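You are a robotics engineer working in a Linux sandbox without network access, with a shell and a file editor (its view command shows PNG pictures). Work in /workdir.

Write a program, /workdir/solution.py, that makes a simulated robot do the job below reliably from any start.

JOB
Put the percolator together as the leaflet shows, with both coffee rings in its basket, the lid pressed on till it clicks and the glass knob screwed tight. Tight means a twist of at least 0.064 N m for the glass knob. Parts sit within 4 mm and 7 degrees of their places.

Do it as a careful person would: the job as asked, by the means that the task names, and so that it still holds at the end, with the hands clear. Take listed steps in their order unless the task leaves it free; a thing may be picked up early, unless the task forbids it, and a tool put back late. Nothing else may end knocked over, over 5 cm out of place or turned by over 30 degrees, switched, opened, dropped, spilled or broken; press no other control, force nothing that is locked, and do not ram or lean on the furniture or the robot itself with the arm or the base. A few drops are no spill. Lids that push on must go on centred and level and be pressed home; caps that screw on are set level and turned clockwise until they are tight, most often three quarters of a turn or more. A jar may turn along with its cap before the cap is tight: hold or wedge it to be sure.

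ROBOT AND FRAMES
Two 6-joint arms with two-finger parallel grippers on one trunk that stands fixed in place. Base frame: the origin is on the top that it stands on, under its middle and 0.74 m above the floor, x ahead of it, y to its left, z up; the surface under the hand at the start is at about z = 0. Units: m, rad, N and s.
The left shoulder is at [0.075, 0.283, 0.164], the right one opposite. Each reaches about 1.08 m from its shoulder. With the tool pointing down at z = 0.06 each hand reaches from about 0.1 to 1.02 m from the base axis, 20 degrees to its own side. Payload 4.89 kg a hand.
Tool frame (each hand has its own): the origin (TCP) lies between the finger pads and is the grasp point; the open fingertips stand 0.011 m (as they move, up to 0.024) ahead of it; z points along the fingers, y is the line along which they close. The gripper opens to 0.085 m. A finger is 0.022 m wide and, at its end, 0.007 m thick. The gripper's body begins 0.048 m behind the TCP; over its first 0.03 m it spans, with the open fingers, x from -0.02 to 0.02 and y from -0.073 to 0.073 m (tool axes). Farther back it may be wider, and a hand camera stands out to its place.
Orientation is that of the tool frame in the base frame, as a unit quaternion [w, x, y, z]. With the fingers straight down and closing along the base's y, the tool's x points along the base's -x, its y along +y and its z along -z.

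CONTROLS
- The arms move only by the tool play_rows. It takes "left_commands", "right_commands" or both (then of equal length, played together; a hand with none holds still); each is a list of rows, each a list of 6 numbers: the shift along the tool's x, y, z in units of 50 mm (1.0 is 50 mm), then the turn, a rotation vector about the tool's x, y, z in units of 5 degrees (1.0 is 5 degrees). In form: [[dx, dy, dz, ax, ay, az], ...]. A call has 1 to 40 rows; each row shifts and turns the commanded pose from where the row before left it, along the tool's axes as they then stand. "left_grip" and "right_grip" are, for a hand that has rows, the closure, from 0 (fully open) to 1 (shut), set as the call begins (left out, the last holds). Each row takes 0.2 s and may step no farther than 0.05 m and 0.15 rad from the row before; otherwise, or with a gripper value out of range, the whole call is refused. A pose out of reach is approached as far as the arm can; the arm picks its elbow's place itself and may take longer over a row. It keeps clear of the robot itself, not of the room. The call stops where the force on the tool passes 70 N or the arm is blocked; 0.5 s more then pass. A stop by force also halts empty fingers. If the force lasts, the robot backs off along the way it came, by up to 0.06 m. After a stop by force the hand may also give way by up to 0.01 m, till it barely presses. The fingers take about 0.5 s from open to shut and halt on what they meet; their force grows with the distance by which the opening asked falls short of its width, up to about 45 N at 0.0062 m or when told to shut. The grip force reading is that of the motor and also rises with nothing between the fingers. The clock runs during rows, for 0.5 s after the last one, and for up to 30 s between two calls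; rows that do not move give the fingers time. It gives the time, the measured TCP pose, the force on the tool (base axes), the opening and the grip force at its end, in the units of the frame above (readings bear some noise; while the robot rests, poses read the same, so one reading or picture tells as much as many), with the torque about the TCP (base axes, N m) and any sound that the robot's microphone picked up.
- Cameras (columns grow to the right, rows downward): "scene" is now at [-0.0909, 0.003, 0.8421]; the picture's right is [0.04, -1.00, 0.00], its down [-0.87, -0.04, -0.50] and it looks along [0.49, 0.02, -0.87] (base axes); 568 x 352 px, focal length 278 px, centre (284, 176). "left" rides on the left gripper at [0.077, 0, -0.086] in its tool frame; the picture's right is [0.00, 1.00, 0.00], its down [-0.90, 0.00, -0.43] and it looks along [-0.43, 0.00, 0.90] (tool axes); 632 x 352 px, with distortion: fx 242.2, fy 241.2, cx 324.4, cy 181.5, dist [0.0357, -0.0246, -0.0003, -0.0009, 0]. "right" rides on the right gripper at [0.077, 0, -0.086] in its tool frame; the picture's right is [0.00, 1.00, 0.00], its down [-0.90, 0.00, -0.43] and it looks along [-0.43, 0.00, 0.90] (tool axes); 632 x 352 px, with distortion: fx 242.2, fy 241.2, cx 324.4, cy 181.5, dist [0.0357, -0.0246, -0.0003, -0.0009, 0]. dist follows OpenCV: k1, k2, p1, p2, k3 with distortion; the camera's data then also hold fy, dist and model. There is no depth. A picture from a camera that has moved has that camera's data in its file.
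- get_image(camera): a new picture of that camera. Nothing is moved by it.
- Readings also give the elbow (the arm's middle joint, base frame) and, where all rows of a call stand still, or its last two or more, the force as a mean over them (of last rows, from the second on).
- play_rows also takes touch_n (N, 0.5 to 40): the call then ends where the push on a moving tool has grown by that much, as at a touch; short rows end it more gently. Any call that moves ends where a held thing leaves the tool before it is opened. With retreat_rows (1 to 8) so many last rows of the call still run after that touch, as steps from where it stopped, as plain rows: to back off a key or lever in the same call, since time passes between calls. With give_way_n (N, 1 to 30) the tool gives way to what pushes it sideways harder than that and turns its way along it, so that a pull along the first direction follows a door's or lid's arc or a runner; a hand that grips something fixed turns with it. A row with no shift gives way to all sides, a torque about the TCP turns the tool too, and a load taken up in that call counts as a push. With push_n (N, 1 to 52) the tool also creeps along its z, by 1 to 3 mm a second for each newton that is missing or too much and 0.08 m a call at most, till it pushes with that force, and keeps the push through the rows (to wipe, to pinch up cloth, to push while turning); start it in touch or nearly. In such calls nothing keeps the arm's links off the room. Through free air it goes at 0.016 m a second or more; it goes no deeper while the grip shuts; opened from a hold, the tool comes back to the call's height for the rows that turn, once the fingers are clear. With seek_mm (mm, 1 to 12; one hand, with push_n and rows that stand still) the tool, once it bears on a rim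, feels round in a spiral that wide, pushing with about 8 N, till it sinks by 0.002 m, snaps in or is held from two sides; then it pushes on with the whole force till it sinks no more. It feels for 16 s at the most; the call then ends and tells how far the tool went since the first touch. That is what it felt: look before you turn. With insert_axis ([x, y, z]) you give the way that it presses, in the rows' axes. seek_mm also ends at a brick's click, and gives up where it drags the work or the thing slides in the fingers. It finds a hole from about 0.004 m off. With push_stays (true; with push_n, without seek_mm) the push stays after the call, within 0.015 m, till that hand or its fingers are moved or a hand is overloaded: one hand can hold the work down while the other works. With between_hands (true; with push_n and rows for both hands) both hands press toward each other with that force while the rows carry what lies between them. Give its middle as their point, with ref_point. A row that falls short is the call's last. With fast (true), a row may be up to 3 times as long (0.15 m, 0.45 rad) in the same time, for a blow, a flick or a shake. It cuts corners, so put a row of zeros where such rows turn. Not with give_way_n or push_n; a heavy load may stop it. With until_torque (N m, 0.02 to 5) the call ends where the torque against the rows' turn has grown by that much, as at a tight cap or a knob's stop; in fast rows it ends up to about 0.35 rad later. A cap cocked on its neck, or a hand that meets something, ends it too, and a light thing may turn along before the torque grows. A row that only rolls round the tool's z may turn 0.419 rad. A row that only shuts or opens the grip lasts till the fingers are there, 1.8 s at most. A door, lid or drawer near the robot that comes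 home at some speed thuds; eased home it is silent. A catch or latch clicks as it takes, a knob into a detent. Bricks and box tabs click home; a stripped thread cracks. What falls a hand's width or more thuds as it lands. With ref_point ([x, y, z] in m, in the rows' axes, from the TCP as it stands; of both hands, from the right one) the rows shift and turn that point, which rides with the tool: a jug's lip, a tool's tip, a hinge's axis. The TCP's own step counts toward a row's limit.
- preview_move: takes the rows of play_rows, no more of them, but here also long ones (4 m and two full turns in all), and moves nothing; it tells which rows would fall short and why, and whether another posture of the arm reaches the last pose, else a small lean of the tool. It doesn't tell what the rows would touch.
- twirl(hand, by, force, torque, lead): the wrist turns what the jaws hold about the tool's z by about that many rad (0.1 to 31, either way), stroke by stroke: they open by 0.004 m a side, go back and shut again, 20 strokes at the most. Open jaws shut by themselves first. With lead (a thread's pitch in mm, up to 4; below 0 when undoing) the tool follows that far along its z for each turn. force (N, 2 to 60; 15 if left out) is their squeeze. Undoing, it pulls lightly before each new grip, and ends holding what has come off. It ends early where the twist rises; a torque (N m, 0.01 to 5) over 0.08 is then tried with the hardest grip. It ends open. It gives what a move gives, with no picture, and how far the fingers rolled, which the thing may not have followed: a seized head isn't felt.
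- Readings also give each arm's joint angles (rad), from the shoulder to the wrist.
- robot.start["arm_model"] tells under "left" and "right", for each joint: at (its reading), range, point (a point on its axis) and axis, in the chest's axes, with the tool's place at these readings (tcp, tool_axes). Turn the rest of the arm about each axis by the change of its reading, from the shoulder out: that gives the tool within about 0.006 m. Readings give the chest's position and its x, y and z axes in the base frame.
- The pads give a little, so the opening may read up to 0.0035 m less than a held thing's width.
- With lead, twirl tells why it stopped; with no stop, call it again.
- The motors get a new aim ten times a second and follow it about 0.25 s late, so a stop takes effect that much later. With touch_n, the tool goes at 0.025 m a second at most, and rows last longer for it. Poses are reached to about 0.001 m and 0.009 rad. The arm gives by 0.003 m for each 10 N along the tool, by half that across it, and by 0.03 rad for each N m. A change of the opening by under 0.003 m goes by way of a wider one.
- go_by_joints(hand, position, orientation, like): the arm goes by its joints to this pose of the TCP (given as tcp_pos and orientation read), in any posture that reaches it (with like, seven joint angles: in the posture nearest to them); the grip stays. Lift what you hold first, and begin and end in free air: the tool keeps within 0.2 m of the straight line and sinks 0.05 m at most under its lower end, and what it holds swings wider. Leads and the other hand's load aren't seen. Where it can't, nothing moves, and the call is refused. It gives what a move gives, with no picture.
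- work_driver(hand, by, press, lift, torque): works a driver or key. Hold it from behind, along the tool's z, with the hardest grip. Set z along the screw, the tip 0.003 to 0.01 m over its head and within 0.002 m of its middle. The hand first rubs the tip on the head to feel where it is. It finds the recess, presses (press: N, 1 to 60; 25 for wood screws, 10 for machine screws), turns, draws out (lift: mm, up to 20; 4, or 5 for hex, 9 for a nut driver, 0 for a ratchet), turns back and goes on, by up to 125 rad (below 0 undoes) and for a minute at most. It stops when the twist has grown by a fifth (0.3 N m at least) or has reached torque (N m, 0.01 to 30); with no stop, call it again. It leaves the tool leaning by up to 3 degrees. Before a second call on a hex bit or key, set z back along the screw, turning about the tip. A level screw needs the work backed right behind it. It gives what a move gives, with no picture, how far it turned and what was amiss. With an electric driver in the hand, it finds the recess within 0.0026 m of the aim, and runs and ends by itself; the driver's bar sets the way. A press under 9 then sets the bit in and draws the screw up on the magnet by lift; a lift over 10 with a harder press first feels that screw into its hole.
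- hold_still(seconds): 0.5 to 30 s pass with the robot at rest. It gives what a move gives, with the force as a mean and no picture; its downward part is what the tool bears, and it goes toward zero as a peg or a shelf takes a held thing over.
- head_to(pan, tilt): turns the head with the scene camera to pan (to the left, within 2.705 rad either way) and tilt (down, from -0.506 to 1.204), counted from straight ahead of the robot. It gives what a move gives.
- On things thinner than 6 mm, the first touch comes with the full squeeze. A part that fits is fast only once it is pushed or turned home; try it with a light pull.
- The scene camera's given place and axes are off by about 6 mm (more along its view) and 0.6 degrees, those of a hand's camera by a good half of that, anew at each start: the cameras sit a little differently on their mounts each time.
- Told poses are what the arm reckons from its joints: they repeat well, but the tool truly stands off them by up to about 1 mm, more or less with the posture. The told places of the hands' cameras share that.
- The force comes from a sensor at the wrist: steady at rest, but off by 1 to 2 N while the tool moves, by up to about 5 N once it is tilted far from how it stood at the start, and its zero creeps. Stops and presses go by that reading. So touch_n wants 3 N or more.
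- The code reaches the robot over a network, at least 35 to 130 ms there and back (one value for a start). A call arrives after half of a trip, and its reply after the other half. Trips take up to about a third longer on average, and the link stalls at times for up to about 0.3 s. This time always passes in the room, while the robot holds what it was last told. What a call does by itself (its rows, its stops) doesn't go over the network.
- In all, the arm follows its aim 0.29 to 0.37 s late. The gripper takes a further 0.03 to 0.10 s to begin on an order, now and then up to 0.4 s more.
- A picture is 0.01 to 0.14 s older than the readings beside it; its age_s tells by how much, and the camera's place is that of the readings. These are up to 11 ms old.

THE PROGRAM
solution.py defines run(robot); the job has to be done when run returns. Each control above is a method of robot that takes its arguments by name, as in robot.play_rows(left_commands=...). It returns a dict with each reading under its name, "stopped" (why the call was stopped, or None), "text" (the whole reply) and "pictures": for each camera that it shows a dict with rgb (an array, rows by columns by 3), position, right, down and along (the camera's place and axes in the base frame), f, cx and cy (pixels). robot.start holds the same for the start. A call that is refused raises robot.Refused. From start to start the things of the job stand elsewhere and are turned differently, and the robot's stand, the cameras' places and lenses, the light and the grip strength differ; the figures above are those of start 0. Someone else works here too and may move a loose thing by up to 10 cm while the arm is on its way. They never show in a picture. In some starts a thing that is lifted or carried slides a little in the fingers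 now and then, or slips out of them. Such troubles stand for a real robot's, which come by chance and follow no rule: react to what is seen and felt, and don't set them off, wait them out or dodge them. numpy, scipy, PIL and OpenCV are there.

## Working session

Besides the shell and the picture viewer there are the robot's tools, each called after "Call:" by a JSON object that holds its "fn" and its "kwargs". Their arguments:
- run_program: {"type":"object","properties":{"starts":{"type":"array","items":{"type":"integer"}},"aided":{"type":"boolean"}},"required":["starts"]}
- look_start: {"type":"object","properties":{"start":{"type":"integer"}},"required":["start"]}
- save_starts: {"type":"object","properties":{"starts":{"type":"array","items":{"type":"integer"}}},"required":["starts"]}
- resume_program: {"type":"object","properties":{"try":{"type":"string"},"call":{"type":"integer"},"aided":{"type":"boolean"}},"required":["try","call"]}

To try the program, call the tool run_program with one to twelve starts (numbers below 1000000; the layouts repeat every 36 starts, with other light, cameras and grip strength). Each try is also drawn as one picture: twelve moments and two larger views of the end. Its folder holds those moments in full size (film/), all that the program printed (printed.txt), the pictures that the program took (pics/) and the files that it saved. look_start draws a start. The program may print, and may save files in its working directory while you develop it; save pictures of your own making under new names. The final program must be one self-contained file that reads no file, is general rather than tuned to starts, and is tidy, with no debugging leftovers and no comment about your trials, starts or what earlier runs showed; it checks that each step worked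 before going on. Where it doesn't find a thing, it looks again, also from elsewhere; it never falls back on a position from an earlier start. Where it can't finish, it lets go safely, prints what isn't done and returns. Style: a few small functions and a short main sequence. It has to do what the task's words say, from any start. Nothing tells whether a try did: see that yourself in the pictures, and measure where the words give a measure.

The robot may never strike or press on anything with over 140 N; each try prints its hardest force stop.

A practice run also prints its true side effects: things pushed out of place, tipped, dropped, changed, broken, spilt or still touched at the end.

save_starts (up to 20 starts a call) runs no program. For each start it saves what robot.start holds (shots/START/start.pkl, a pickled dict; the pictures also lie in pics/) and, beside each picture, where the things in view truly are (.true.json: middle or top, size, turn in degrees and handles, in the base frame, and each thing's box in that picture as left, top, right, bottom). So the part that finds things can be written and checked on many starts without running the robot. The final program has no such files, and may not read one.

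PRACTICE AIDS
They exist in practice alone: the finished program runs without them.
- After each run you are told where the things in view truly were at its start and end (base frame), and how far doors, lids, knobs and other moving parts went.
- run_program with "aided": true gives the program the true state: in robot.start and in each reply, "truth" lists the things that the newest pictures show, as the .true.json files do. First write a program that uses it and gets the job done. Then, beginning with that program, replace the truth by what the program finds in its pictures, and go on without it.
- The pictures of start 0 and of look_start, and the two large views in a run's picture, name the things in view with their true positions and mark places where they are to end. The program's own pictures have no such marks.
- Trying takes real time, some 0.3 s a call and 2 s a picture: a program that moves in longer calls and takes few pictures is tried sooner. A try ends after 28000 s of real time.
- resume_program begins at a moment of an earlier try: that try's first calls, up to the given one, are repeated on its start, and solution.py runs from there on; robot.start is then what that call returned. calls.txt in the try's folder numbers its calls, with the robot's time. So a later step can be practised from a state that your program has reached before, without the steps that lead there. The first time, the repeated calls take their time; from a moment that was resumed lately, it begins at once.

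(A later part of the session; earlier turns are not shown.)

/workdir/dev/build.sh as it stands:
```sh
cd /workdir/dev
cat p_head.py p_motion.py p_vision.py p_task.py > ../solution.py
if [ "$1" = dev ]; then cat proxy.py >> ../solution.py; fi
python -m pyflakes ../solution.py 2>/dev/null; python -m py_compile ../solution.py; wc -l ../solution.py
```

```bash
cd /workdir; cat dev/p_head.py dev/p_motion.py
```

```text
"""Puts the percolator together: stem, spring, basket, two coffee rings, spreader, lid, knob."""
import re
from dataclasses import dataclass, replace
from itertools import product

import cv2
import numpy as np
from scipy.optimize import least_squares
from scipy.spatial.transform import Rotation


@dataclass(frozen=True)
class Shape:
    """What the cameras see of a round thing: circles (radius, height), its colour and how far in from the edge that shows."""
    colour: str
    inset: float
    outline: tuple
    holes: tuple = ()


@dataclass(frozen=True)
class Part:
    """Sizes of a part in m. Mouth, release and seat count from the table, other heights from the part's foot."""
    name: str
    radius: float
    height: float
    shape: Shape
    grasp: float = 0.0     # height of the TCP when it holds the part
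    width: float = 0.0     # what the fingers close on
    gap: float = 0.0       # opening of the fingers on the way to it
    mouth: float = 0.0     # where its foot first meets the work
    release: float = 0.0   # where its foot is when the fingers let go
    seat: float = 0.0      # where its foot ends up


POT = Part('pot', 0.0625, 0.190, Shape('blue', 0.002, ((0.0505, 0.160),)))
STEM = Part('stem', 0.040, 0.168, Shape('white', 0.008, ((0.0396, 0.004),)),
            0.160, 0.0066, 0.040, 0.162, 0.004, 0.004)
SPRING = Part('spring', 0.0068, 0.020, Shape('black', 0.003, ((0.0063, 0.001), (0.0063, 0.019))),
              0.033, 0.0137, 0.034, 0.172, 0.112, 0.068)
BASKET = Part('basket', 0.0395, 0.054, Shape('white', 0.002, ((0.040, 0.052),), ((0.0045, 0.052),)),
              0.060, 0.0133, 0.030, 0.172, 0.088, 0.088)
RING = Part('first ring', 0.029, 0.022, Shape('white', 0.008, ((0.0296, 0.019),), ((0.009, 0.021),)),
            0.031, 0.0590, 0.076, 0.172, 0.134, 0.092)
SECOND_RING = replace(RING, name='second ring', seat=0.114)
SPREADER = Part('spreader', 0.040, 0.022, Shape('white', 0.008, ((0.0413, 0.0088),), ((0.0045, 0.022),)),
                0.035, 0.0175, 0.038, 0.166, 0.136, 0.136)
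LID = Part('lid', 0.0515, 0.038, Shape('blue', 0.010, ((0.0526, 0.0108),), ((0.011, 0.038),)),
           0.051, 0.0398, 0.060, 0.162, 0.153, 0.152)
KNOB = Part('knob', 0.016, 0.033, Shape('white', 0.008, ((0.0163, 0.010), (0.0145, 0.026))),
            0.0385, 0.0320, 0.056, 0.190, 0.1877, 0.183)
LEAFLET_ORDER = (STEM, SPRING, BASKET, RING, SECOND_RING, SPREADER, LID, KNOB)

STEM_TIP = Shape('bright', 0.002, ((0.0033, 0.172),))
BASKET_RIM = Shape('bright', 0.002, ((0.040, 0.142),))
SHOWS_ON_TOP = {STEM: STEM_TIP, SPRING: STEM_TIP, BASKET: BASKET_RIM, RING: BASKET_RIM, SECOND_RING: BASKET_RIM,
                SPREADER: Shape('bright', 0.008, ((0.0413, 0.1448),)),
                LID: Shape('blue', 0.010, ((0.0526, 0.1628),), ((0.011, 0.190),)),
                KNOB: Shape('bright', 0.008, ((0.0163, 0.194), (0.0145, 0.210)))}

UP = np.array([0.0, 0.0, 1.0])
STILL = [0.0] * 6
FULL_OPENING = 0.085
CAMERA_AT = np.array([0.077, 0.0, -0.086])
CAMERA_AXES = np.array([[0.0, 1.0, 0.0], [-0.90296, 0.0, -0.42972], [-0.42972, 0.0, 0.90296]])
TRUNK = (np.zeros(2), 0.06, 1.0)
CRUISE = 0.285           # what hangs lowest passes over the leaflet at this height
HOVER = 0.22             # and over the pot at this one
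UPRIGHT_REACH = 0.255    # nearer to its base an arm reaches the table only with the hand leaning
SLIDE = 0.013            # allowance for a part that slides along the fingers
LOOK_PAST = 0.06         # the TCP stands this far past a thing's axis to put the camera over it


class Trouble(Exception):
    """A step that could not be done."""


def at(xy, z):
    return np.array([xy[0], xy[1], z])


def heading(angle):
    return np.array([np.cos(angle), np.sin(angle)])


def distance(a, b):
    return float(np.hypot(a[0] - b[0], a[1] - b[1]))


def circle(count=90):
    angles = np.linspace(0, 2 * np.pi, count, endpoint=False)
    return np.stack([np.cos(angles), np.sin(angles), 0 * angles], 1)


def facing(yaw, lean=0.0):
    """Tool axes for fingers down and the camera behind them; lean swings the wrist forward."""
    return Rotation.from_euler('yz', [lean, yaw]).as_matrix() @ np.diag([-1.0, 1.0, -1.0])


def turn_between(a, b):
    return Rotation.from_matrix(a.T @ b).as_rotvec()


# ---------------------------------------------------------------- moving

class Arm:
    """One arm, moved by poses (position, axes) in the base frame."""

    def __init__(self, robot, side):
        self.robot, self.side, self.reading = robot, side, robot.start
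        self.sign = 1 if side == 'left' else -1
        self.base = np.array(robot.start['arm_model'][side]['point'][0][:2])
        self.aim, self.load, self.mount, self.heard = self.pose(), None, np.zeros(6), ''

    def read(self, name):
        return self.reading[f'{self.side}_{name}']

    def pose(self):
        return np.array(self.read('tcp_pos')), Rotation.from_quat(np.roll(self.read('orientation'), -1)).as_matrix()

    def polar(self, xy):
        d = np.array(xy[:2]) - self.base
        return np.arctan2(d[1], d[0]), np.hypot(*d)

    def middle_yaw(self, xy):
        """The yaw at which the wrist is in the middle of its range over that place."""
        angle, r = self.polar(xy)
        return angle + self.sign * np.arcsin(0.133 / max(r, UPRIGHT_REACH))

    def yaw(self):
        joints, y = self.read('joint angles'), self.aim[1][:, 1]
        rough = self.sign * (joints[6] - joints[0])
        return rough + (np.arctan2(-y[0], y[1]) - rough + np.pi) % (2 * np.pi) - np.pi

    def lean(self):
        return np.arctan2(self.aim[1][2, 0], -self.aim[1][2, 2])

    def look(self):
        return View(self.robot.get_image(camera=self.side)['pictures'][self.side], self.pose(), self.mount)

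    def steps(self, poses, step, turn_step=0.14):
        """The way from the aim through the poses, in short steps."""
        way = [self.aim]
        for goal, goal_axes in poses:
            p, axes = way[-1]
            turn = turn_between(axes, goal_axes)
            n = int(max(np.linalg.norm(goal - p) / step, np.linalg.norm(turn) / turn_step)) + 1
            way += [(p + (goal - p) * t, axes @ Rotation.from_rotvec(turn * t).as_matrix()) for t in np.arange(1, n + 1) / n]
        return way

    def rows(self, poses, *sizes):
        way = self.steps(poses, *sizes)
        return [np.append(axes.T @ (q - p) / 0.05, np.degrees(turn_between(axes, then)) / 5).tolist()
                for (p, axes), (q, then) in zip(way, way[1:])]

    def play(self, rows, **options):
        self.reading = self.robot.play_rows(**{f'{self.side}_commands': rows}, **options)
        self.heard += ' '.join(re.findall('heard.*', self.reading['text']))
        return self.reading['stopped']

    def reaches(self, poses):
        reply = self.robot.preview_move(**{f'{self.side}_commands': self.rows(poses, 0.5, 1.5)})
        return 'fall short' not in reply['text']

    def follow(self, poses, step=0.04, **options):
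        """Goes through the poses; tells whether it arrived."""
        rows = self.rows(poses, step) + [STILL]
        stopped = any(self.play(rows[i:i + 40], **options) for i in range(0, len(rows), 40))
        (p, axes), (goal, goal_axes) = self.pose(), poses[-1]
        aligned, off = np.linalg.norm(turn_between(axes, goal_axes)) < 0.025, np.linalg.norm(p - goal)
        self.aim = (p if stopped or off > 0.002 else goal, goal_axes if aligned else axes)
        return not stopped and aligned and off < 0.007

    def move(self, p, axes=None, **options):
        return self.follow([(np.array(p, float), self.aim[1] if axes is None else axes)], **options)

    def feel(self, p):
        """Moves slowly; tells whether it met something before p."""
        return not self.move(p, step=0.005, touch_n=4)

    def line_up(self, p, axes):
        """Comes to p along the fingers in short steps, correcting what the joints leave off."""
        for back in (0.009, 0.006, 0.003, 0.0):
            goal = p - back * axes[:, 2]
            self.move(goal, axes)
            q, now = self.pose()
            if back:
                self.aim = (goal + 0.7 * (q - goal), axes @ Rotation.from_rotvec(0.4 * turn_between(axes, now)).as_matrix())

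    def grip(self, opening):
        self.play([STILL], **{f'{self.side}_grip': float(np.clip(1 - opening / FULL_OPENING, 0, 1))})
        return self.read('opening')

    def holds(self):
        return self.load is not None and abs(self.read('opening') - self.load.width) < 0.004 and self.read('grasp_force') > 5

    def cruise(self):
        return CRUISE + (self.load.grasp if self.load else 0.03)

    def route(self, p, yaw, lean=0.0, height=None):
        """Up, round the arm's own base and clear of the trunk, then down to p."""
        (start, axes), height = self.aim, height or self.cruise()
        first = np.array([*self.polar(start), max(start[2], height), self.yaw(), self.lean()])
        last = np.array([*self.polar(p), max(p[2], height), yaw, lean])
        if height > HOVER:
            first[1], last[1] = max(first[1], UPRIGHT_REACH), max(last[1], UPRIGHT_REACH)
        poses = [(at(self.base + first[1] * heading(first[0]), first[2]), axes)]
        for t in np.linspace(0, 1, 7)[1:]:
            angle, r, z, *turn = first + t * (last - first)
            xy = self.base + r * heading(angle)
            xy *= max(1.0, min(0.16, np.hypot(*p[:2])) / np.hypot(*xy))
            poses.append((at(xy, z), facing(*turn)))
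        return poses + [(np.array(p, float), facing(yaw, lean))]

    def travel(self, p, yaw, lean=0.0, height=None):
        *way, last = self.route(p, yaw, lean, height)
        return self.follow(way) and self.follow([last], step=0.025)

    def park(self):
        spot = at(self.base + 0.42 * heading(self.sign * -0.15), self.cruise() + 0.045)
        if np.linalg.norm(self.aim[0] - spot) > 0.01:
            self.follow(self.route(spot, self.middle_yaw(spot)))
        if np.linalg.norm(self.aim[0] - spot) > 0.05:
            raise Trouble(f'the {self.side} arm cannot get out of the way')


def tool_spheres(opening):
    """Balls (x, y, z, radius in the tool frame) that cover the hand and its camera."""
    half = opening / 2
    side = [(0, half + 0.006, 0.012, 0.012), (0, half + 0.007, -0.008, 0.014),
            (0, half / 2 + 0.028, -0.032, 0.02), (0, 0.055, -0.062, 0.022)]
    body = [(0, 0, -0.09, 0.045), (0, 0, -0.15, 0.045), (0, 0, -0.21, 0.06), (0.077, 0, -0.098, 0.034)]
    return np.array(side + [(x, -y, z, r) for x, y, z, r in side] + body)


def gaps(points, obstacles):
    """Distance of each point from the nearest of the upright cylinders (xy, radius, height)."""
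    xy, radius, height = map(np.array, zip(*obstacles))
    beside, above = np.linalg.norm(points[:, None, :2] - xy, axis=2) - radius, points[:, 2:] - height
    return np.hypot(np.maximum(beside, 0), np.maximum(above, 0)).min(1)


def clearance(p, axes, opening, obstacles):
    """Least gap round the hand at that pose."""
    balls = tool_spheres(opening)
    return float(np.min(gaps(p + balls[:, :3] @ axes.T, obstacles) - balls[:, 3]))


def grasp_pose(part, xy, axes):
    """TCP position at which the fingertips are as deep on the part as in an upright grasp."""
    return at(xy, part.grasp - 0.022) - 0.022 * axes[:, 2]


def hand_room(part, xy, axes, obstacles):
    """Least gap round the hand on its last stretch to the part."""
    return min(clearance(grasp_pose(part, xy, axes) - back * axes[:, 2], axes, part.gap, obstacles) for back in (0, 0.06, 0.12))


def plan_grasp(arm, part, xy, obstacles, tried):
    """Yaw and lean that the arm reaches, with room round the hand. Near its base or a tall thing the hand has to lean."""
    angle, r = arm.polar(xy)
    middle = arm.middle_yaw(xy)
    yaws = middle + np.arange(-2.6, 2.7, 0.2)
    upright = [(yaw, 0.0) for yaw in yaws if r > UPRIGHT_REACH - 0.05]
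    leaning = product(angle + np.array([0, -0.35, 0.35]), (0.25, 0.42, 0.58, 0.72)) if r < UPRIGHT_REACH else product(yaws, (-0.4, 0.4))

    def cost(choice):
        yaw, lean = choice
        tight = max(0.025 - hand_room(part, xy, facing(yaw, lean), obstacles), 0)
        awkward = abs(lean) + abs(yaw - angle) if lean else 0.2 * abs(yaw - middle)
        return 100 * tight + awkward + sum(max(1 - abs(yaw - t), 0) for t in tried)

    for choices, least_room, count in ((upright, 0.0, 5), (leaning, -0.008, 12)):
        roomy = [choice for choice in choices if hand_room(part, xy, facing(*choice), obstacles) > least_room]
        for yaw, lean in sorted(roomy, key=cost)[:count]:
            axes = facing(yaw, lean)
            p = grasp_pose(part, xy, axes)
            if arm.reaches(arm.route(p - 0.18 * axes[:, 2], yaw, lean) + [(p - 0.006 * UP, axes)]):
                return yaw, lean
    return None


def carry_height(arm, p, yaw, lean, obstacles, lifts):
    """The height of the TCP for the first of the lifts with which the hand and its load pass all things on the way to p."""
    part = arm.load
    foot = part.radius * circle(12) - part.grasp * UP
    for height in part.grasp + np.array(lifts):
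        way = [pose for pose in arm.steps(arm.route(p, yaw, lean, height), 0.02) if distance(pose[0], arm.aim[0]) > 0.005]
        if all(clearance(q, axes, part.gap, obstacles) > 0.015 and gaps(q + foot, obstacles).min() > 0.018 for q, axes in way):
            return height
    return arm.cruise()
```

```bash
cd /workdir; cat dev/p_vision.py
```

```text
# ---------------------------------------------------------------- seeing

def ramp(value, low, high):
    return np.clip((value - low) / (high - low), 0, 1)


def sample(image, pixels):
    return cv2.remap(image, pixels.astype(np.float32), None, cv2.INTER_LINEAR, borderValue=np.nan)


class View:
    """A picture from a hand's camera, split by the parts' colours: where each shows, and a picture that falls off at its edges."""

    def __init__(self, lens, tool_pose, mount):
        self.lens, self.tool_pose, self.mount = lens, tool_pose, mount
        red, green, blue = np.moveaxis(cv2.GaussianBlur(lens['rgb'].astype(np.float32), (0, 0), 0.7), 2, 0) + 8
        tint, light = np.log(blue / red), np.log(red * green * blue) / 3
        table = self.on_table()
        lit = table & (light > np.percentile(light[table], 40))
        wood = lit & (tint < np.percentile(tint[lit], 10) + 0.3)
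        tint, light, wood_ratio = tint - np.median(tint[wood]), light - np.median(light[wood]), np.median((blue / red)[wood])
        self.edges = dict(white=blue - wood_ratio * red, blue=(blue - red) / 2, black=-red / 2, bright=red)
        self.colours = dict(wood=ramp(tint, 0.7, 0.45) * ramp(light, -1.3, -0.9),
                            white=ramp(tint - 0.4 * np.minimum(light, 0), 0.1, 0.3) * ramp(tint, 1.2, 1.0) * ramp(light, -0.9, -0.5),
                            blue=ramp(tint, 0.8, 1.1), bright=ramp(light, -2.0, -1.0),
                            black=ramp(light - cv2.GaussianBlur(light, (0, 0), 12), -0.1, -0.4))

    def pose(self):
        """Where the camera is and its right, down and along, with the calibrated error of its mount."""
        tcp, tool = self.tool_pose
        axes = CAMERA_AXES @ tool.T
        return tcp + tool @ CAMERA_AT + self.mount[:3] @ axes, Rotation.from_rotvec(self.mount[3:]).as_matrix() @ axes

    def on_table(self):
        """The pixels that look toward the part of the table where the things stand."""
        lens, (eye, axes) = self.lens, self.pose()
        rows, columns = np.indices(lens['rgb'].shape[:2])
        rays = np.dstack([columns - lens['cx'], rows - lens['cy'], 0 * rows + lens['f']]) @ axes
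        x, y, _ = np.moveaxis(eye - rays * eye[2] / np.minimum(rays[..., 2:], -1), 2, 0)
        return (abs(x - 0.3) < 0.35) & (abs(y) < 0.58)

    def project(self, points):
        lens, (eye, axes) = self.lens, self.pose()
        x, y, depth = np.moveaxis((points - eye) @ axes.T, -1, 0)
        x, y = np.clip([x, y] / np.maximum(depth, 1e-3), -1.6, 1.6)
        (k1, k2, p1, p2, k3), s = lens['dist'], x * x + y * y
        grow = 1 + s * (k1 + s * (k2 + s * k3)) + 2 * (p1 * y + p2 * x)
        return np.stack([lens['f'] * (x * grow + p2 * s) + lens['cx'], lens['fy'] * (y * grow + p1 * s) + lens['cy']], -1)


def grid(low, high, step):
    return np.stack(np.meshgrid(np.arange(low[0], high[0], step), np.arange(low[1], high[1], step), [0.0]), -1)[:, :, 0]


def likeness(view, shape, places):
    """For each place of a grid, how well (0 to 1) the picture shows that shape standing there."""
    step, (radius, z) = places[0, 1, 0] - places[0, 0, 0], np.mean(shape.outline, 0)
    pixels = view.project(places + z * UP)
    reach = int((radius + 0.012) / step) + 1
    dy, dx = np.mgrid[-reach:reach + 1, -reach:reach + 1] * step
    r = np.hypot(dx, dy) + 1e-9

    def mean(image, ring_radius, factor=1.0):
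        ring = np.exp(-((r - ring_radius) / 0.0015) ** 2)
        return cv2.filter2D(np.nan_to_num(image), -1, np.float32(ring * factor / ring.sum()), borderType=cv2.BORDER_CONSTANT)

    gy, gx = np.gradient(sample(view.edges[shape.colour], pixels), np.float32(1000 * step))
    gx, gy = np.array([gx, gy]) * np.hypot(gx, gy) / (gx * gx + gy * gy + 6)
    inner, edge, outer = (-mean(gx, at_r, dx / r) - mean(gy, at_r, dy / r) for at_r in (radius - 0.006, radius, radius + 0.006))
    score = ramp(edge - 0.25 * (np.maximum(inner, 0) + np.maximum(outer, 0)), 0, 1)
    score *= ramp(mean(sample(view.colours[shape.colour], pixels), radius - shape.inset), 0.1, 0.7)
    if z < 0.06:
        score *= ramp(mean(sample(view.colours['wood'], pixels), radius + 0.009), 0.3, 0.8)
    return score


def sight(view, shape, xy, reach):
    """The best likeness within reach of xy, and its place."""
    half = reach + shape.outline[0][0] + 0.015
    places = grid(xy - half, xy + half, 0.0015)
    score = likeness(view, shape, places) * (room(places, [(xy, reach, 0)]) < 0)
    return score.max(), places.reshape(-1, 3)[score.argmax(), :2]


def shows(view, shape, xy, least):
    return sight(view, shape, xy, 0.0055)[0] > least


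def outline(view, shape, xy):
    """Points of the shape's silhouette and holes, counted from its foot, and their directions off the material."""
    out, circles, eye = circle(), np.array(shape.outline), view.pose()[0]
    spread = (out[:, :2] @ (xy - eye[:2]) + circles[:, :1]) / (eye[2] - circles[:, 1:])
    r, z = np.concatenate([circles[spread.argmax(0)]] + [np.tile(hole, (len(out), 1)) for hole in shape.holes]).T
    return r[:, None] * np.tile(out, (1 + len(shape.holes), 1)) + z[:, None] * UP, np.concatenate([out] + [-out] * len(shape.holes))


def trace(view, shape, points, out, band):
    """The edge pixels within band of where the points should show, the edges' normals and their weights."""
    pixels = view.project(points)
    along = view.project(points + 1e-3 * np.cross(UP, out)) - pixels
    normals = along[:, ::-1] * [-1, 1] / (np.linalg.norm(along, axis=1, keepdims=True) + 1e-9)
    steps = np.arange(-band - 0.75, band + 0.76, 0.25)
    strip = sample(view.edges[shape.colour], pixels[:, None] + steps[:, None] * normals[:, None])
    slope = np.maximum(np.nan_to_num(strip[:, :-4] - strip[:, 4:]), 0)
    best, peak = slope.argmax(1), slope.max(1)
    crest = np.maximum(slope - 0.8 * peak[:, None], 0) * (abs(np.arange(slope.shape[1]) - best[:, None]) <= 4) + 1e-9
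    clear = (best > 0) & (best < slope.shape[1] - 1) & np.isfinite(strip).all(1)
    return pixels + (crest @ steps[2:-2] / crest.sum(1))[:, None] * normals, normals, clear * peak / (peak + 4)


def measure(views, shape, places, mount=None):
    """Fits the shape's outline to the pictures, from a rough place for each, and with it the mount if that is given.

    Returns the share of the outline that the worst picture bears out, and the place."""
    slack = np.array([0.001] + ([] if mount is None else [0.01] * 3 + [0.02] * 3))
    guess = np.concatenate([np.mean(places, 0), 0 * slack])
    for band in (3, 2, 2):
        outlines = [outline(view, shape, xy) for view, xy in zip(views, places)]
        traces = [trace(view, shape, at(xy, 0) + points, out, band) for view, xy, (points, out) in zip(views, places, outlines)]

        def misses(guess):
            if mount is not None:
                mount[:] = guess[3:]
            return [((view.project(at(guess, 0) + points + guess[2] * out) - pixels) * normals).sum(1)
                    for view, (points, out), (pixels, normals, _) in zip(views, outlines, traces)]

        weights = np.array([weight for *_, weight in traces])
        guess = least_squares(lambda g: np.append(weights * misses(g), g[2:] / slack), guess,
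                              loss='soft_l1', f_scale=0.3, x_scale=0.001).x
        places, borne_out = [guess[:2]] * len(views), weights * (np.abs(misses(guess)) < 1)
    return borne_out[:, :len(circle())].mean(1).min(), places[0]


def pinpoint(view, shape, xy, reach=0.025, least=0.2):
    """The exact place of the shape if the picture shows it within reach of xy, else None."""
    score, peak = sight(view, shape, xy, reach)
    return max((measure([view], shape, [start]) for start in (peak, xy)), key=lambda fit: fit[0])[1] if score > least else None


def has_rod(views, xy):
    """Whether a thin rod stands on that place."""
    contrasts = []
    for view in views:
        across = np.cross(UP, at(xy, 0) - view.pose()[0])
        points = at(xy, 0) + np.linspace(0.035, 0.15, 24)[:, None, None] * UP
        strip = sample(view.edges['bright'], view.project(points + np.linspace(-0.009, 0.009, 19)[:, None] * across / np.linalg.norm(across)))
        sides = strip[:, :-12] + strip[:, 12:]
        contrasts.append(np.median(np.nan_to_num(abs(2 * strip[:, 6:-6] / sides - 1)), 0).max())
    return np.median(contrasts) > 0.06


def find_leaflet(views):
    """The standing leaflet as upright cylinders (xy, radius, height), from the edges of the side that faces the robot."""
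    def side(y, rise, forward=0.0):
        return np.stack(np.broadcast_arrays(0.0965 * (rise - 1) - forward, y, 0.265 * rise), -1)

    along, rise = np.linspace(-0.2, 0.2, 9), np.linspace(0.1, 0.7, 4)
    inside = np.concatenate([side(along, 0.04), side(-0.2, rise), side(0.2, rise)])
    outside = np.concatenate([side(along, 0.0, 0.012), side(-0.222, rise), side(0.222, rise)])
    places, fits = grid((0.45, -0.3), (0.8, 0.3), 0.01).reshape(-1, 1, 3), []
    for yaw in np.radians(np.arange(-30, 31, 3)):
        turn = Rotation.from_euler('z', yaw)
        score = 0
        for view in views:
            paper, beside = (sample(view.colours['white'], view.project(places + turn.apply(p))) for p in (inside, outside))
            score += np.nan_to_num(paper - beside).mean(1)
        fits.append((score.max(), turn, places[score.argmax(), 0]))
    _, turn, middle = max(fits, key=lambda fit: fit[0])
    return [((middle + turn.apply([x, y, 0]))[:2], 0.02, 0.265 * min(1.0, (0.1165 - abs(x)) / 0.0965))
            for x in np.linspace(-0.08, 0.08, 5) for y in np.linspace(-0.195, 0.195, 17)]


def find_handle(views, pot):
    """The pot's handle and spout as upright cylinders, from where the handle's thin black bar shows."""
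    out = circle(120)
    bar = at(pot, 0) + 0.1 * out[:, None] + np.linspace(0.08, 0.14, 7)[:, None] * UP
    dark = np.mean([np.nan_to_num(sample(view.colours['black'], view.project(bar))) for view in views], (0, 2))
    way = out[np.argmax(4 * dark - np.roll(dark, 4) - np.roll(dark, -4)), :2]
    return [(pot + 0.085 * way, 0.033, 0.16), (pot - 0.06 * way, 0.025, 0.16)]


def room(xy, obstacles):
    """Distance of places on the table from the nearest of the cylinders."""
    return np.min([np.linalg.norm(xy[..., :2] - centre, axis=-1) - radius for centre, radius, _ in obstacles], 0)


def locate(views, wanted, obstacles, doubts):
    """Where the wanted parts stand, as far as the pictures agree; the clearest claims its place first."""
    places = grid((-0.14, -0.68), (0.76, 0.68), 0.0025)
    free, found = room(places, obstacles) > 0, {}
    each = {shape: np.array([cv2.dilate(likeness(view, shape, places), np.ones((3, 3))) for view in views])
            for shape in {part.shape for part in wanted}}
    scores = {shape: np.sort(each[shape], 0)[-3:].mean(0) for shape in each}
    for shape, xy in doubts:
        if shape in scores:
            scores[shape][room(places, [(xy, 0.015, 0)]) < 0] *= 0.6
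    while len(found) < len(wanted):
        part = max((part for part in wanted if part not in found), key=lambda part: (scores[part.shape] * free).max())
        score = scores[part.shape] * free
        cell = np.unravel_index(score.argmax(), score.shape)
        if score[cell] < 0.25:
            break
        best = [view for view, its in zip(views, each[part.shape]) if its[cell] > 0.6 * score[cell]]
        _, xy = measure(best, part.shape, [sight(view, part.shape, places[cell][:2], 0.01)[1] for view in best])
        away = room(places, [(places[cell][:2], part.radius + 0.025, 0)]) > 0
        if part in (STEM, SPREADER) and has_rod(best, xy) != (part is STEM):
            scores[part.shape] *= away
        else:
            found[part], free = xy, free & away
    return found
```

```bash
cd /workdir; cat dev/p_task.py
```

```text
# ---------------------------------------------------------------- the job

SURVEY = ((0.1, 0.40, -1.6), (-0.45, 0.42, -1.6), (-1.0, 0.33, -1.2), (-0.75, 0.55, 0.0), (-0.2, 0.42, 2.6))
SEARCH = 0.0015 * np.array([(0, 0), (1, 0), (-1, 0), (0, 1), (0, -1), (2, 0), (-2, 0)])
TIGHT = 0.1      # N m on the knob, with a margin for the sensor
THREAD = 9.4     # rad from where the knob takes to where it seats


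class Bench:
    """The two arms and what they know of the things on the table."""

    def __init__(self, robot):
        self.arms = [Arm(robot, side) for side in ('right', 'left')]
        self.on_table = [POT, *LEAFLET_ORDER]
        self.views, self.leaflet, self.handle, self.found, self.doubts = [], [], [], {}, []
        self.helper = None      # an arm that does not reach the pot and hands parts on by way of the table

    def make_way(self, arm):
        for other in self.arms:
            if other is not arm:
                other.park()

    def obstacles(self, but=None):
        return self.leaflet + self.handle + [(xy, part.radius, part.height) for part, xy in self.found.items() if part is not but]

    def doubt(self, part):
        self.doubts.append((part.shape, self.found.pop(part)))

    def read_views(self):
        self.leaflet = find_leaflet(self.views)
        self.found = locate(self.views, self.on_table, self.leaflet + [TRUNK], self.doubts)
        if POT in self.found:
            self.handle = find_handle(self.views, self.found[POT])

    def survey(self, *needed):
        """Looks over the table with both hands, and again from other places until the needed things are found."""
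        self.views = []
        for shift in (0.0, 0.25, -0.25):
            for arm in self.arms:
                self.make_way(arm)
                for angle, r, turn in SURVEY:
                    xy = arm.base + (r + 0.15 * shift) * heading(arm.sign * (angle + shift))
                    arm.follow(arm.route(at(xy, arm.cruise()), arm.sign * (angle + turn - 2 * shift)))
                    self.views.append(arm.look())
            self.read_views()
            if all(part in self.found for part in needed):
                return
        raise Trouble('cannot find the ' + ' and the '.join(part.name for part in needed if part not in self.found))


def calibration_poses(bench, arm, xy):
    """Those of the poses round a thing, high and low and from four sides, that the arm can take."""
    poses = [(at(xy + past * heading(yaw), z), yaw) for yaw in arm.middle_yaw(xy) + np.radians([-135, -45, 45, 135])
             for past, z in ((LOOK_PAST, 0.37), (0.0, 0.25), (LOOK_PAST, 0.255))]
    return [(p, yaw) for p, yaw in poses if clearance(p, facing(yaw), FULL_OPENING, bench.leaflet) > 0.01
            and arm.reaches(arm.route(p, yaw))]


def calibrate(bench, arm):
    """Finds how the hand's camera sits on its mount, from pictures of one round thing taken from all sides."""
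    for _ in range(3):
        bench.make_way(arm)
        for part in (POT, LID, RING, SECOND_RING, SPREADER):
            poses = calibration_poses(bench, arm, bench.found[part]) if part in bench.found else []
            if len(poses) >= 7:
                break
        views = [arm.look() for p, yaw in poses if arm.follow(arm.route(p, yaw))]
        if len(views) >= 6:
            places = [sight(view, part.shape, bench.found[part], 0.035)[1] for view in views]
            if measure(views, part.shape, places, arm.mount)[0] > 0.15:
                return
        arm.mount[:] = 0
        bench.survey(POT)
    raise Trouble(f'cannot calibrate the {arm.side} camera')


def work_yaw(bench, arm, part):
    """A yaw at which the arm can bring the part to the pot and down into it, or None.

    The camera goes ahead where it can; for the knob the wrist is wound back, ready to turn."""
    pot = bench.found[POT]
    yaws = arm.middle_yaw(pot) + np.arange(2.7, -2.6, -0.45)
    for yaw in yaws[:7] if part is KNOB else sorted(yaws, key=lambda yaw: distance(pot + heading(yaw), arm.aim[0])):
        over, axes = at(pot + LOOK_PAST * heading(yaw), part.grasp + HOVER), facing(yaw)
        down = [(at(pot, part.grasp + z), axes) for z in (0.2, part.release - SLIDE)]
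        if min(clearance(p, axes, part.gap, bench.leaflet) for p in (over, down[-1][0])) > 0.005 \
                and arm.reaches(arm.route(over, yaw, height=part.grasp + CRUISE) + down):
            return yaw
    return None


def approach(arm, part, xy, yaw, lean):
    """Comes down on the part in stages and looks at each; gives its exact place, or None if it did not stay there."""
    axes = facing(yaw, lean)
    for back, slack in ((0.18, 0.025), (0.09, 0.006), (0.04, 0.004)):
        p = grasp_pose(part, xy, axes) - back * axes[:, 2]
        arrived = arm.travel(p, yaw, lean) if back > 0.1 else not arm.feel(p)
        seen = pinpoint(arm.look(), part.shape, xy, least=0.1)
        if not arrived or seen is None or distance(seen, xy) > slack:
            return None
        xy = seen if back > 0.05 else xy
    return xy


def grasp(arm, part, xy, yaw, lean):
    """Closes the fingers on the part and lifts it a little; gives how far it sits off the TCP along the tool's x, or None."""
    arm.grip(part.gap)
    xy, axes = approach(arm, part, xy, yaw, lean), facing(yaw, lean)
    if xy is None:
        return None
    p = grasp_pose(part, xy, axes)
    arm.line_up(p - 0.025 * axes[:, 2], axes)
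    if arm.feel(p) and np.linalg.norm(arm.pose()[0] - p) > 0.004:
        return None
    arm.grip(0)
    arm.load, offset = part, (at(xy, p[2]) - arm.pose()[0]) @ axes[:, 0]
    if arm.holds():
        arm.move(p + 0.03 * UP, step=0.015)
    if arm.holds():
        return offset
    arm.load = None
    arm.grip(part.gap)
    return None


def take(bench, part, tried):
    """Picks the part up with the nearest arm that can; gives the arm and the part's offset in its fingers, or None."""
    if part not in bench.found or POT not in bench.found:
        bench.survey(POT, part)
    xy, offset = bench.found[part], None
    for arm in sorted(bench.arms, key=lambda arm: (arm is bench.helper, distance(arm.base, xy))):
        bench.make_way(arm)
        plan = plan_grasp(arm, part, xy, bench.obstacles(but=part), tried)
        if plan:
            tried.append(plan[0])
            offset = grasp(arm, part, xy, *plan)
            break
    if offset is None:
        bench.doubt(part)
        return None
    bench.on_table.remove(part)
    del bench.found[part]
    return arm, offset


def let_go(arm):
    arm.grip(min(arm.load.width + 0.012, 0.064))
    arm.load, (p, axes) = None, arm.aim
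    arm.move(p - 0.05 * axes[:, 2], step=0.02)


def free_spots(bench, arm):
    """Places with room round them from which an upright hand can take the held part to the pot, the best first."""
    spots = grid((0.12, -0.5), (0.48, 0.5), 0.02).reshape(-1, 3)[:, :2]
    widened = [(xy, radius + 0.25 * height, height) for xy, radius, height in bench.obstacles()]
    gap = room(spots, widened + [(TRUNK[0], 0.13, 1.0)]) - arm.load.radius
    cost = 10 * np.maximum(0.05 - gap, 0) + np.linalg.norm(spots - arm.aim[0][:2], axis=1)
    for user in bench.arms if arm is bench.helper else [arm]:
        cost += 20 * np.maximum(abs(np.linalg.norm(spots - user.base, axis=1) - 0.48) - 0.19, 0)
    return [spots[i] for i in np.argsort(cost) if gap[i] > 0.01]


def set_down(bench, arm):
    """Stands the held part on a free spot, by the lowest way that there is."""
    part, (angle, _), lean, obstacles, ways = arm.load, arm.polar(arm.aim[0]), arm.lean(), bench.obstacles(), []
    for xy in free_spots(bench, arm):
        yaw = arm.yaw() + arm.polar(xy)[0] - angle
        p = grasp_pose(part, xy, facing(yaw, lean))
        if len(ways) < 30 and hand_room(part, xy, facing(yaw, lean), obstacles) > 0.01:
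            ways.append((carry_height(arm, p + 0.03 * UP, yaw, lean, obstacles, (0.03, 0.05, 0.075, HOVER)), xy, p, yaw))
    for height, xy, p, yaw in sorted(ways, key=lambda way: way[0] > part.grasp + 0.1):
        up_again = (at(p, arm.cruise()), facing(yaw, lean))
        if arm.holds() and arm.reaches(arm.route(p - SLIDE * UP, yaw, lean, height) + [up_again]):
            if arm.travel(p + 0.03 * UP, yaw, lean, height) and arm.feel(p - SLIDE * UP) and arm.holds():
                bench.found[part] = xy
                break
    if part not in bench.found and arm.holds():
        raise Trouble(f'no free spot for the {part.name}')
    bench.on_table.append(part)
    let_go(arm)


def hover(bench, arm):
    """Carries the held part to the pot, measures the pot from there and stops over its axis; gives the yaw, or None."""
    part = arm.load
    for _ in range(4):
        pot, yaw = bench.found[POT], work_yaw(bench, arm, part)
        if yaw is None:
            bench.helper = arm
            return None
        p = at(pot + LOOK_PAST * heading(yaw), part.grasp + HOVER)
        if not arm.travel(p, yaw, height=carry_height(arm, p, yaw, 0.0, bench.obstacles(), [HOVER])) or not arm.holds():
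            return None
        seen = pinpoint(arm.look(), SHOWS_ON_TOP[LID] if part is KNOB else POT.shape, pot)
        if seen is None:
            bench.survey(POT)
            bench.make_way(arm)
        else:
            bench.found[POT] = seen
            if distance(seen, pot) < 0.008:
                return yaw if arm.move(at(seen, part.grasp + part.mouth + 2 * SLIDE)) and arm.holds() else None
    return None


def press_lid(arm):
    """Pushes the lid down; tells whether it has clicked and has not sprung open since."""
    for push in (22, 32):
        arm.play([STILL] * 10, push_n=push)
        arm.aim = (arm.pose()[0], arm.aim[1])
        if re.search('snap|click', arm.heard.split('pop')[-1]):
            return True
    return False


def regrip(arm, xy):
    """Takes hold again of a part that slipped out of the fingers straight into its place."""
    part = arm.load
    arm.move(at(xy, part.grasp + HOVER))
    arm.grip(part.width + 0.012)
    arm.feel(at(xy, part.grasp + part.release))
    arm.grip(0)
    return arm.holds()


def insert(bench, arm, yaw, offset):
    """Lowers the held part into its place, trying close by where it catches; tells whether it got there."""
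    part, pot, axes, arm.heard = arm.load, bench.found[POT], facing(yaw), ''
    falls = part.release > part.seat + SLIDE
    deep_enough = part.grasp + part.release + np.clip((part.mouth - part.release) / 2, SLIDE, 2 * SLIDE)
    for shift in SEARCH:
        xy = pot + axes[:2, :2] @ (shift - (offset, 0))
        arm.line_up(at(xy, part.grasp + part.mouth + SLIDE), axes)
        if falls and arm.holds() and not shows(arm.look(), POT.shape, pot, 0.1):
            return False
        touched = arm.feel(at(xy, part.grasp + part.release - (0 if falls else SLIDE)))
        if not arm.holds():
            return falls or regrip(arm, xy) and (part is not LID or press_lid(arm))
        if not (touched or falls):
            return False
        if arm.pose()[0][2] < deep_enough and (part is not LID or press_lid(arm)):
            return True
    return False


def roll(arm, angle, rows, **options):
    """Turns the hand clockwise about its fingers; tells whether a rising twist ended that."""
    stop = arm.play([[0, 0, 0, 0, 0, np.degrees(angle / rows) / 5]] * rows + [STILL] * 3, **options)
    arm.aim = arm.pose()
    return 'torque' in (stop or '')


def tighten(arm, slack):
    """Turns on in small steps until the knob sits on its stop; tells whether the twist is enough."""
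    twists = [0.0]
    while len(twists) <= 7 and twists[-1] < 1.6 * TIGHT:
        roll(arm, 0.05, 1, push_n=16, push_stays=True)
        twists.append(arm.read('wrist_torque')[2] - slack)
    return max(twists) > TIGHT


def screw_knob(arm):
    """Turns the knob in strokes, pushing down, until the twist rises; tells whether it is tight with the lid still on."""
    turned, yaw, (p, axes) = 0.0, arm.yaw(), arm.aim
    sweep = next((sweep for sweep in np.arange(5.3, 0.9, -0.7)
                  if arm.reaches([(p, facing(yaw - (sweep + 0.35) * t / 4)) for t in range(1, 5)])), 0.9)
    while turned < 2 * THREAD and arm.holds():
        arm.play([STILL] * 3, push_n=12)
        before, slack = arm.read('joint angles')[6], arm.read('wrist_torque')[2]
        resisted = roll(arm, sweep, 37, push_n=12, until_torque=TIGHT)
        turned += max(abs(arm.read('joint angles')[6] - before), 0.5)
        if turned > THREAD + (-1.4 if resisted else 0.6) and tighten(arm, slack):
            return 'pop' not in arm.heard or press_lid(arm)
        p = at(arm.aim[0], KNOB.grasp + np.interp(turned, [0, THREAD], [KNOB.release, KNOB.seat]))
        arm.grip(KNOB.width + 0.012)
        arm.travel(p + 0.012 * UP, yaw, height=p[2] + 0.012)
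        arm.line_up(p, axes)
        arm.grip(0)
    return False


def sits_right(bench, arm, part, yaw):
    """Looks for what should now show at the top of the pot, on its axis. Spring and rings sink out of the way."""
    pot, low = bench.found[POT], max(0.235, arm.aim[0][2])
    for past, z in ((0.0, low), (0.02, low + 0.02), (LOOK_PAST, low + 0.03)):
        arm.follow(arm.route(at(pot + past * heading(yaw), z), yaw, height=z))
        view = arm.look()
        if shows(view, POT.shape, pot, 0.1) and shows(view, SHOWS_ON_TOP[part], pot, 0.4):
            return True
    return False


def sits_right_elsewhere(bench, arm, part, yaw):
    """Finds the pot anew, in case it has been moved, and looks there."""
    bench.survey(POT)
    bench.make_way(arm)
    return arm.travel(at(bench.found[POT], part.grasp + part.release + 0.05), yaw) and sits_right(bench, arm, part, yaw)


def fit_part(bench, part):
    """Takes the part and puts it in its place; where that goes wrong, stands it on the table and begins again."""
    tried = []
    for _ in range(10):
        taken = take(bench, part, tried)
        if taken is None:
            continue
        arm, offset = taken
        yaw = hover(bench, arm) if abs(arm.lean()) < 0.1 else None
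        if yaw is None or not insert(bench, arm, yaw, offset):
            set_down(bench, arm)
            continue
        fast = part is not KNOB or screw_knob(arm)
        let_go(arm)
        if not fast:
            raise Trouble('the knob does not get tight')
        if sits_right(bench, arm, part, yaw) or sits_right_elsewhere(bench, arm, part, yaw):
            return
        bench.on_table.append(part)
    raise Trouble(f'cannot get the {part.name} into its place')


def clear_hands(bench):
    for arm in bench.arms:
        try:
            if arm.load:
                set_down(bench, arm)
            arm.park()
        except (Trouble, arm.robot.Refused) as trouble:
            print(f'The {arm.side} hand is not clear: {trouble}')


def run(robot):
    bench, to_do = Bench(robot), list(LEAFLET_ORDER)
    try:
        bench.survey(POT)
        for arm in bench.arms:
            calibrate(bench, arm)
        bench.read_views()
        while to_do:
            fit_part(bench, to_do[0])
            to_do.pop(0)
        print('The percolator is put together.')
    except (Trouble, robot.Refused) as trouble:
        print(f'Stopped: {trouble}. Not in place: ' + ', '.join(part.name for part in to_do))
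    clear_hands(bench)
```

```bash
cd /workdir; sh dev/build.sh; cp solution.py dev/ver/v033final.py; grep -n "open(\|pickle\|truth" solution.py; cat dev/proxy.py; cat dev/rep.py
```

```text
849 ../solution.py


# ---------------------------------------------------------------- DEV ONLY
import pickle as _pk, sys as _sys, builtins as _bi, traceback as _tb
_run = run
_LOG = open('log.txt', 'w')
_SHORT = lambda n: n.split()[-1].replace('plate', 'spreader')
_P = [None]
def _log(*a, **k):
    _bi.print(*a, **k, file=_LOG); _LOG.flush()
def print(*a, **k):
    _log(*a, **k); _bi.print(*a, **k)
def _true(name, near):
    c = []
    for t in _P[0].truth:
        if _SHORT(t['name']) == name:
            xy = np.array(t['centre'][:2])
            if name == 'pot': xy = xy - 0.0147 * heading(np.radians(t['yaw']))
            c.append((distance(xy, near), xy, t))
    return min(c, key=lambda e: e[0])[1:] if c else (None, None)
def _fmt(x):
    if isinstance(x, np.ndarray): return str(np.round(x, 4).tolist())
    if isinstance(x, (float, np.floating)): return '%.4g' % x
    if isinstance(x, Part): return x.name
    if isinstance(x, Arm): return x.side
    if isinstance(x, dict): return '{' + ', '.join(_fmt(k) + ':' + _fmt(v) for k, v in x.items()) + '}'
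    if isinstance(x, (tuple, list)): return '(' + ', '.join(_fmt(v) for v in x) + ')'
    return str(x)
def _wrap(name):
    f = globals()[name]
    def g(*a, **k):
        n0 = _P[0].n; r = f(*a, **k)
        arms = [x for x in a if isinstance(x, Arm)]
        extra = ''
        if name in ('insert', 'screw_knob', 'press_lid'): extra = f" tcp {arms[0].read('tcp_pos')} torque {arms[0].read('wrist_torque')}"
        if name == 'set_down': extra = f" at {arms[0].read('tcp_pos')} top {max(e['r'][arms[0].side + '_tcp_pos'][2] for e in _P[0].trace if e['n'] > n0):.3f}"
        if name == 'calibrate': extra = f" mount {_fmt(arms[0].mount * 1000)}"
        _log(f'#{_P[0].n} {name}', *[_fmt(x) for x in a if isinstance(x, (Part, Arm))], '->', _fmt(r) + extra)
        return r
    globals()[name] = g
for _n in ('locate', 'plan_grasp', 'take', 'hover', 'insert', 'press_lid', 'screw_knob', 'sits_right', 'set_down', 'calibrate', 'regrip', 'tighten'): _wrap(_n)
_find_handle = find_handle
def find_handle(views, pot):
    r = _find_handle(views, pot); d = r[0][0] - pot; _log(f'   #{_P[0].n} handle at {np.degrees(np.arctan2(d[1], d[0])):.0f}')
    return r
_pinpoint, _measure = pinpoint, measure
def pinpoint(view, shape, xy0, reach=0.025, least=0.2):
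    r = _pinpoint(view, shape, xy0, reach, least); s, f = sight(view, shape, xy0, reach)
    name = next((_SHORT(p.name) for p in (POT,) + LEAFLET_ORDER if p.shape is shape), None) or next(_SHORT(p.name) for p in LEAFLET_ORDER if SHOWS_ON_TOP[p] is shape)
    xy, t = _true(name, xy0); f = f if r is None else r
    err = '' if xy is None else f"err {_fmt(np.round(view.tool_pose[1][:2, :2].T @ (f - xy) * 1000, 1))} z {t['foot_top_z'][0]} tilt {t['tilt']}"
    _log(f"   #{_P[0].n} see {_sys._getframe(1).f_code.co_name} {name} h {view.tool_pose[0][2]:.3f} s {s:.2f} q {_measure([view], shape, [f])[0]:.2f} {'NONE' if r is None else 'shift %.1f' % (1000 * distance(r, xy0))} {err}")
    return r
_shows = shows
def shows(view, shape, xy0, least):
    r = _shows(view, shape, xy0, least)
    name = 'pot' if shape is POT.shape else next(_SHORT(p.name) for p in LEAFLET_ORDER if SHOWS_ON_TOP[p] is shape)
    _log(f"   #{_P[0].n} see {_sys._getframe(1).f_code.co_name} {name} h {view.tool_pose[0][2]:.3f} s {sight(view, shape, xy0, 0.0055)[0]:.2f} q 0.00 {'shift 0' if r else 'NONE'} err [0.0, 0.0] z 0 tilt 0")
    return r
def measure(views, shape, feet, mount=None):
    r = _measure(views, shape, feet, mount)
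    if mount is not None: _log('   calib views', len(views), 'q %.2f' % r[0], 'foot', _fmt(r[1]), 'true', _fmt(_true('pot', r[1])[0]))
    return r
class _Proxy:
    def __init__(s, r):
        s._r, s.start, s.Refused, s.n, s.last, s.trace, s.truth = r, r.start, r.Refused, 0, r.start, [], []
    def __getattr__(s, name):
        def call(**k):
            f = _sys._getframe(1); stack = []
            while f and f.f_code.co_name != 'run':
                p = f.f_locals.get('part')
                stack.append(f.f_code.co_name + (f'[{p.name}]' if hasattr(p, 'name') and f.f_code.co_name == 'fit_part' else '')); f = f.f_back
            where = '>'.join(x for x in reversed(stack) if not x.startswith(('<', 'play', 'follow')) and x != 'g')
            r = getattr(s._r, name)(**k); s.n += 1
            if name == 'get_image':
                s.truth = r.get('truth') or []
                pic = dict(r['pictures'][k['camera']]); pic['rgb'] = cv2.imencode('.png', pic['rgb'])[1]
                _pk.dump(dict(pic=pic, truth=r.get('truth'), where=where, tag=where, side=k['camera'], mount=_sys._getframe(1).f_locals['self'].mount.copy(),
                              state={a: b for a, b in s.last.items() if a != 'pictures'}), open(f'p{s.n:04d}.pkl', 'wb'))
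            elif name != 'preview_move':
                s.last = r
                side = 'left' if 'left_commands' in k or k.get('hand') == 'left' else 'right'
                heard = [l for l in r['text'].split('\n') if l.startswith('heard')]
                s.trace.append(dict(n=s.n, where=where, side=side, r={a: b for a, b in r.items() if a not in ('pictures', 'text')}, heard=heard))
                if heard or r['stopped']:
                    _log(f"   #{s.n} t={r['t']} {where} {r[side + '_tcp_pos']} w={r[side + '_opening']} {heard or ''} {(r['stopped'] or '').split('): ')[-1][:45]}")
            return r
        return call
def run(robot):
    p = _P[0] = _Proxy(robot)
    try:
        _run(p)
    except Exception:
        _log(_tb.format_exc()); raise
    finally:
        _pk.dump(p.trace, open('trace.pkl', 'wb'))
import sys,glob,re,collections,numpy as np
S=collections.defaultdict(list)
for d in sorted(sum([glob.glob(f'/workdir/runs/{p}*') for p in sys.argv[1:]],[])):
    L=open(d+'/log.txt').read().split('\n'); out=[]
    for l in L:
        m=re.search(r'see (\w+) (\w+) h (\S+) s (\S+) q (\S+) (NONE|shift \S+) ?(?:err \[(\S+), (\S+)\])?',l)
        if m:
            if m[6]=='NONE': out.append(l.strip()[:100])
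            else: S[m[1],m[2]].append((float(m[4]),float(m[5]),float(m[7] or 'nan'),float(m[8] or 'nan')))
        elif 'calib views' in l: S['calib',''].append((float(l.split()[2]),float(l.split()[4]),0,0))
        elif re.search(r'(take|hover).*-> None|-> False|plan_grasp.*None|left the tool|thud|pop|crack|Stopped|Traceback|Error|passed|blocked',l): out.append(re.sub(r'fit_part|torque.*','',l.strip())[:130])
        elif 'screw_knob' in l and '->' in l: S['knob','torque z'].append((float(l.split(',')[-1].strip(' ]')),float(l.split(']')[0].split(',')[-1]),0,0))
    n=sum('locate' in l for l in L)
    print(d.split('/')[-1],'locates',n,'setdowns',sum('set_down' in l and '->' in l for l in L),*out,sep=" | ")
for k,v in sorted(S.items()):
    v=np.array(v); print(*k,len(v),'s min %.2f med %.2f q min %.3f'%(v[:,0].min(),np.median(v[:,0]),v[:,1].min()),'x %.1f±%.1f (%.1f) y %.1f±%.1f (%.1f)'%tuple(f for c in (2,3) for f in (np.nanmean(v[:,c]),np.nanstd(v[:,c]),np.nanmax(abs(v[:,c])))))
```

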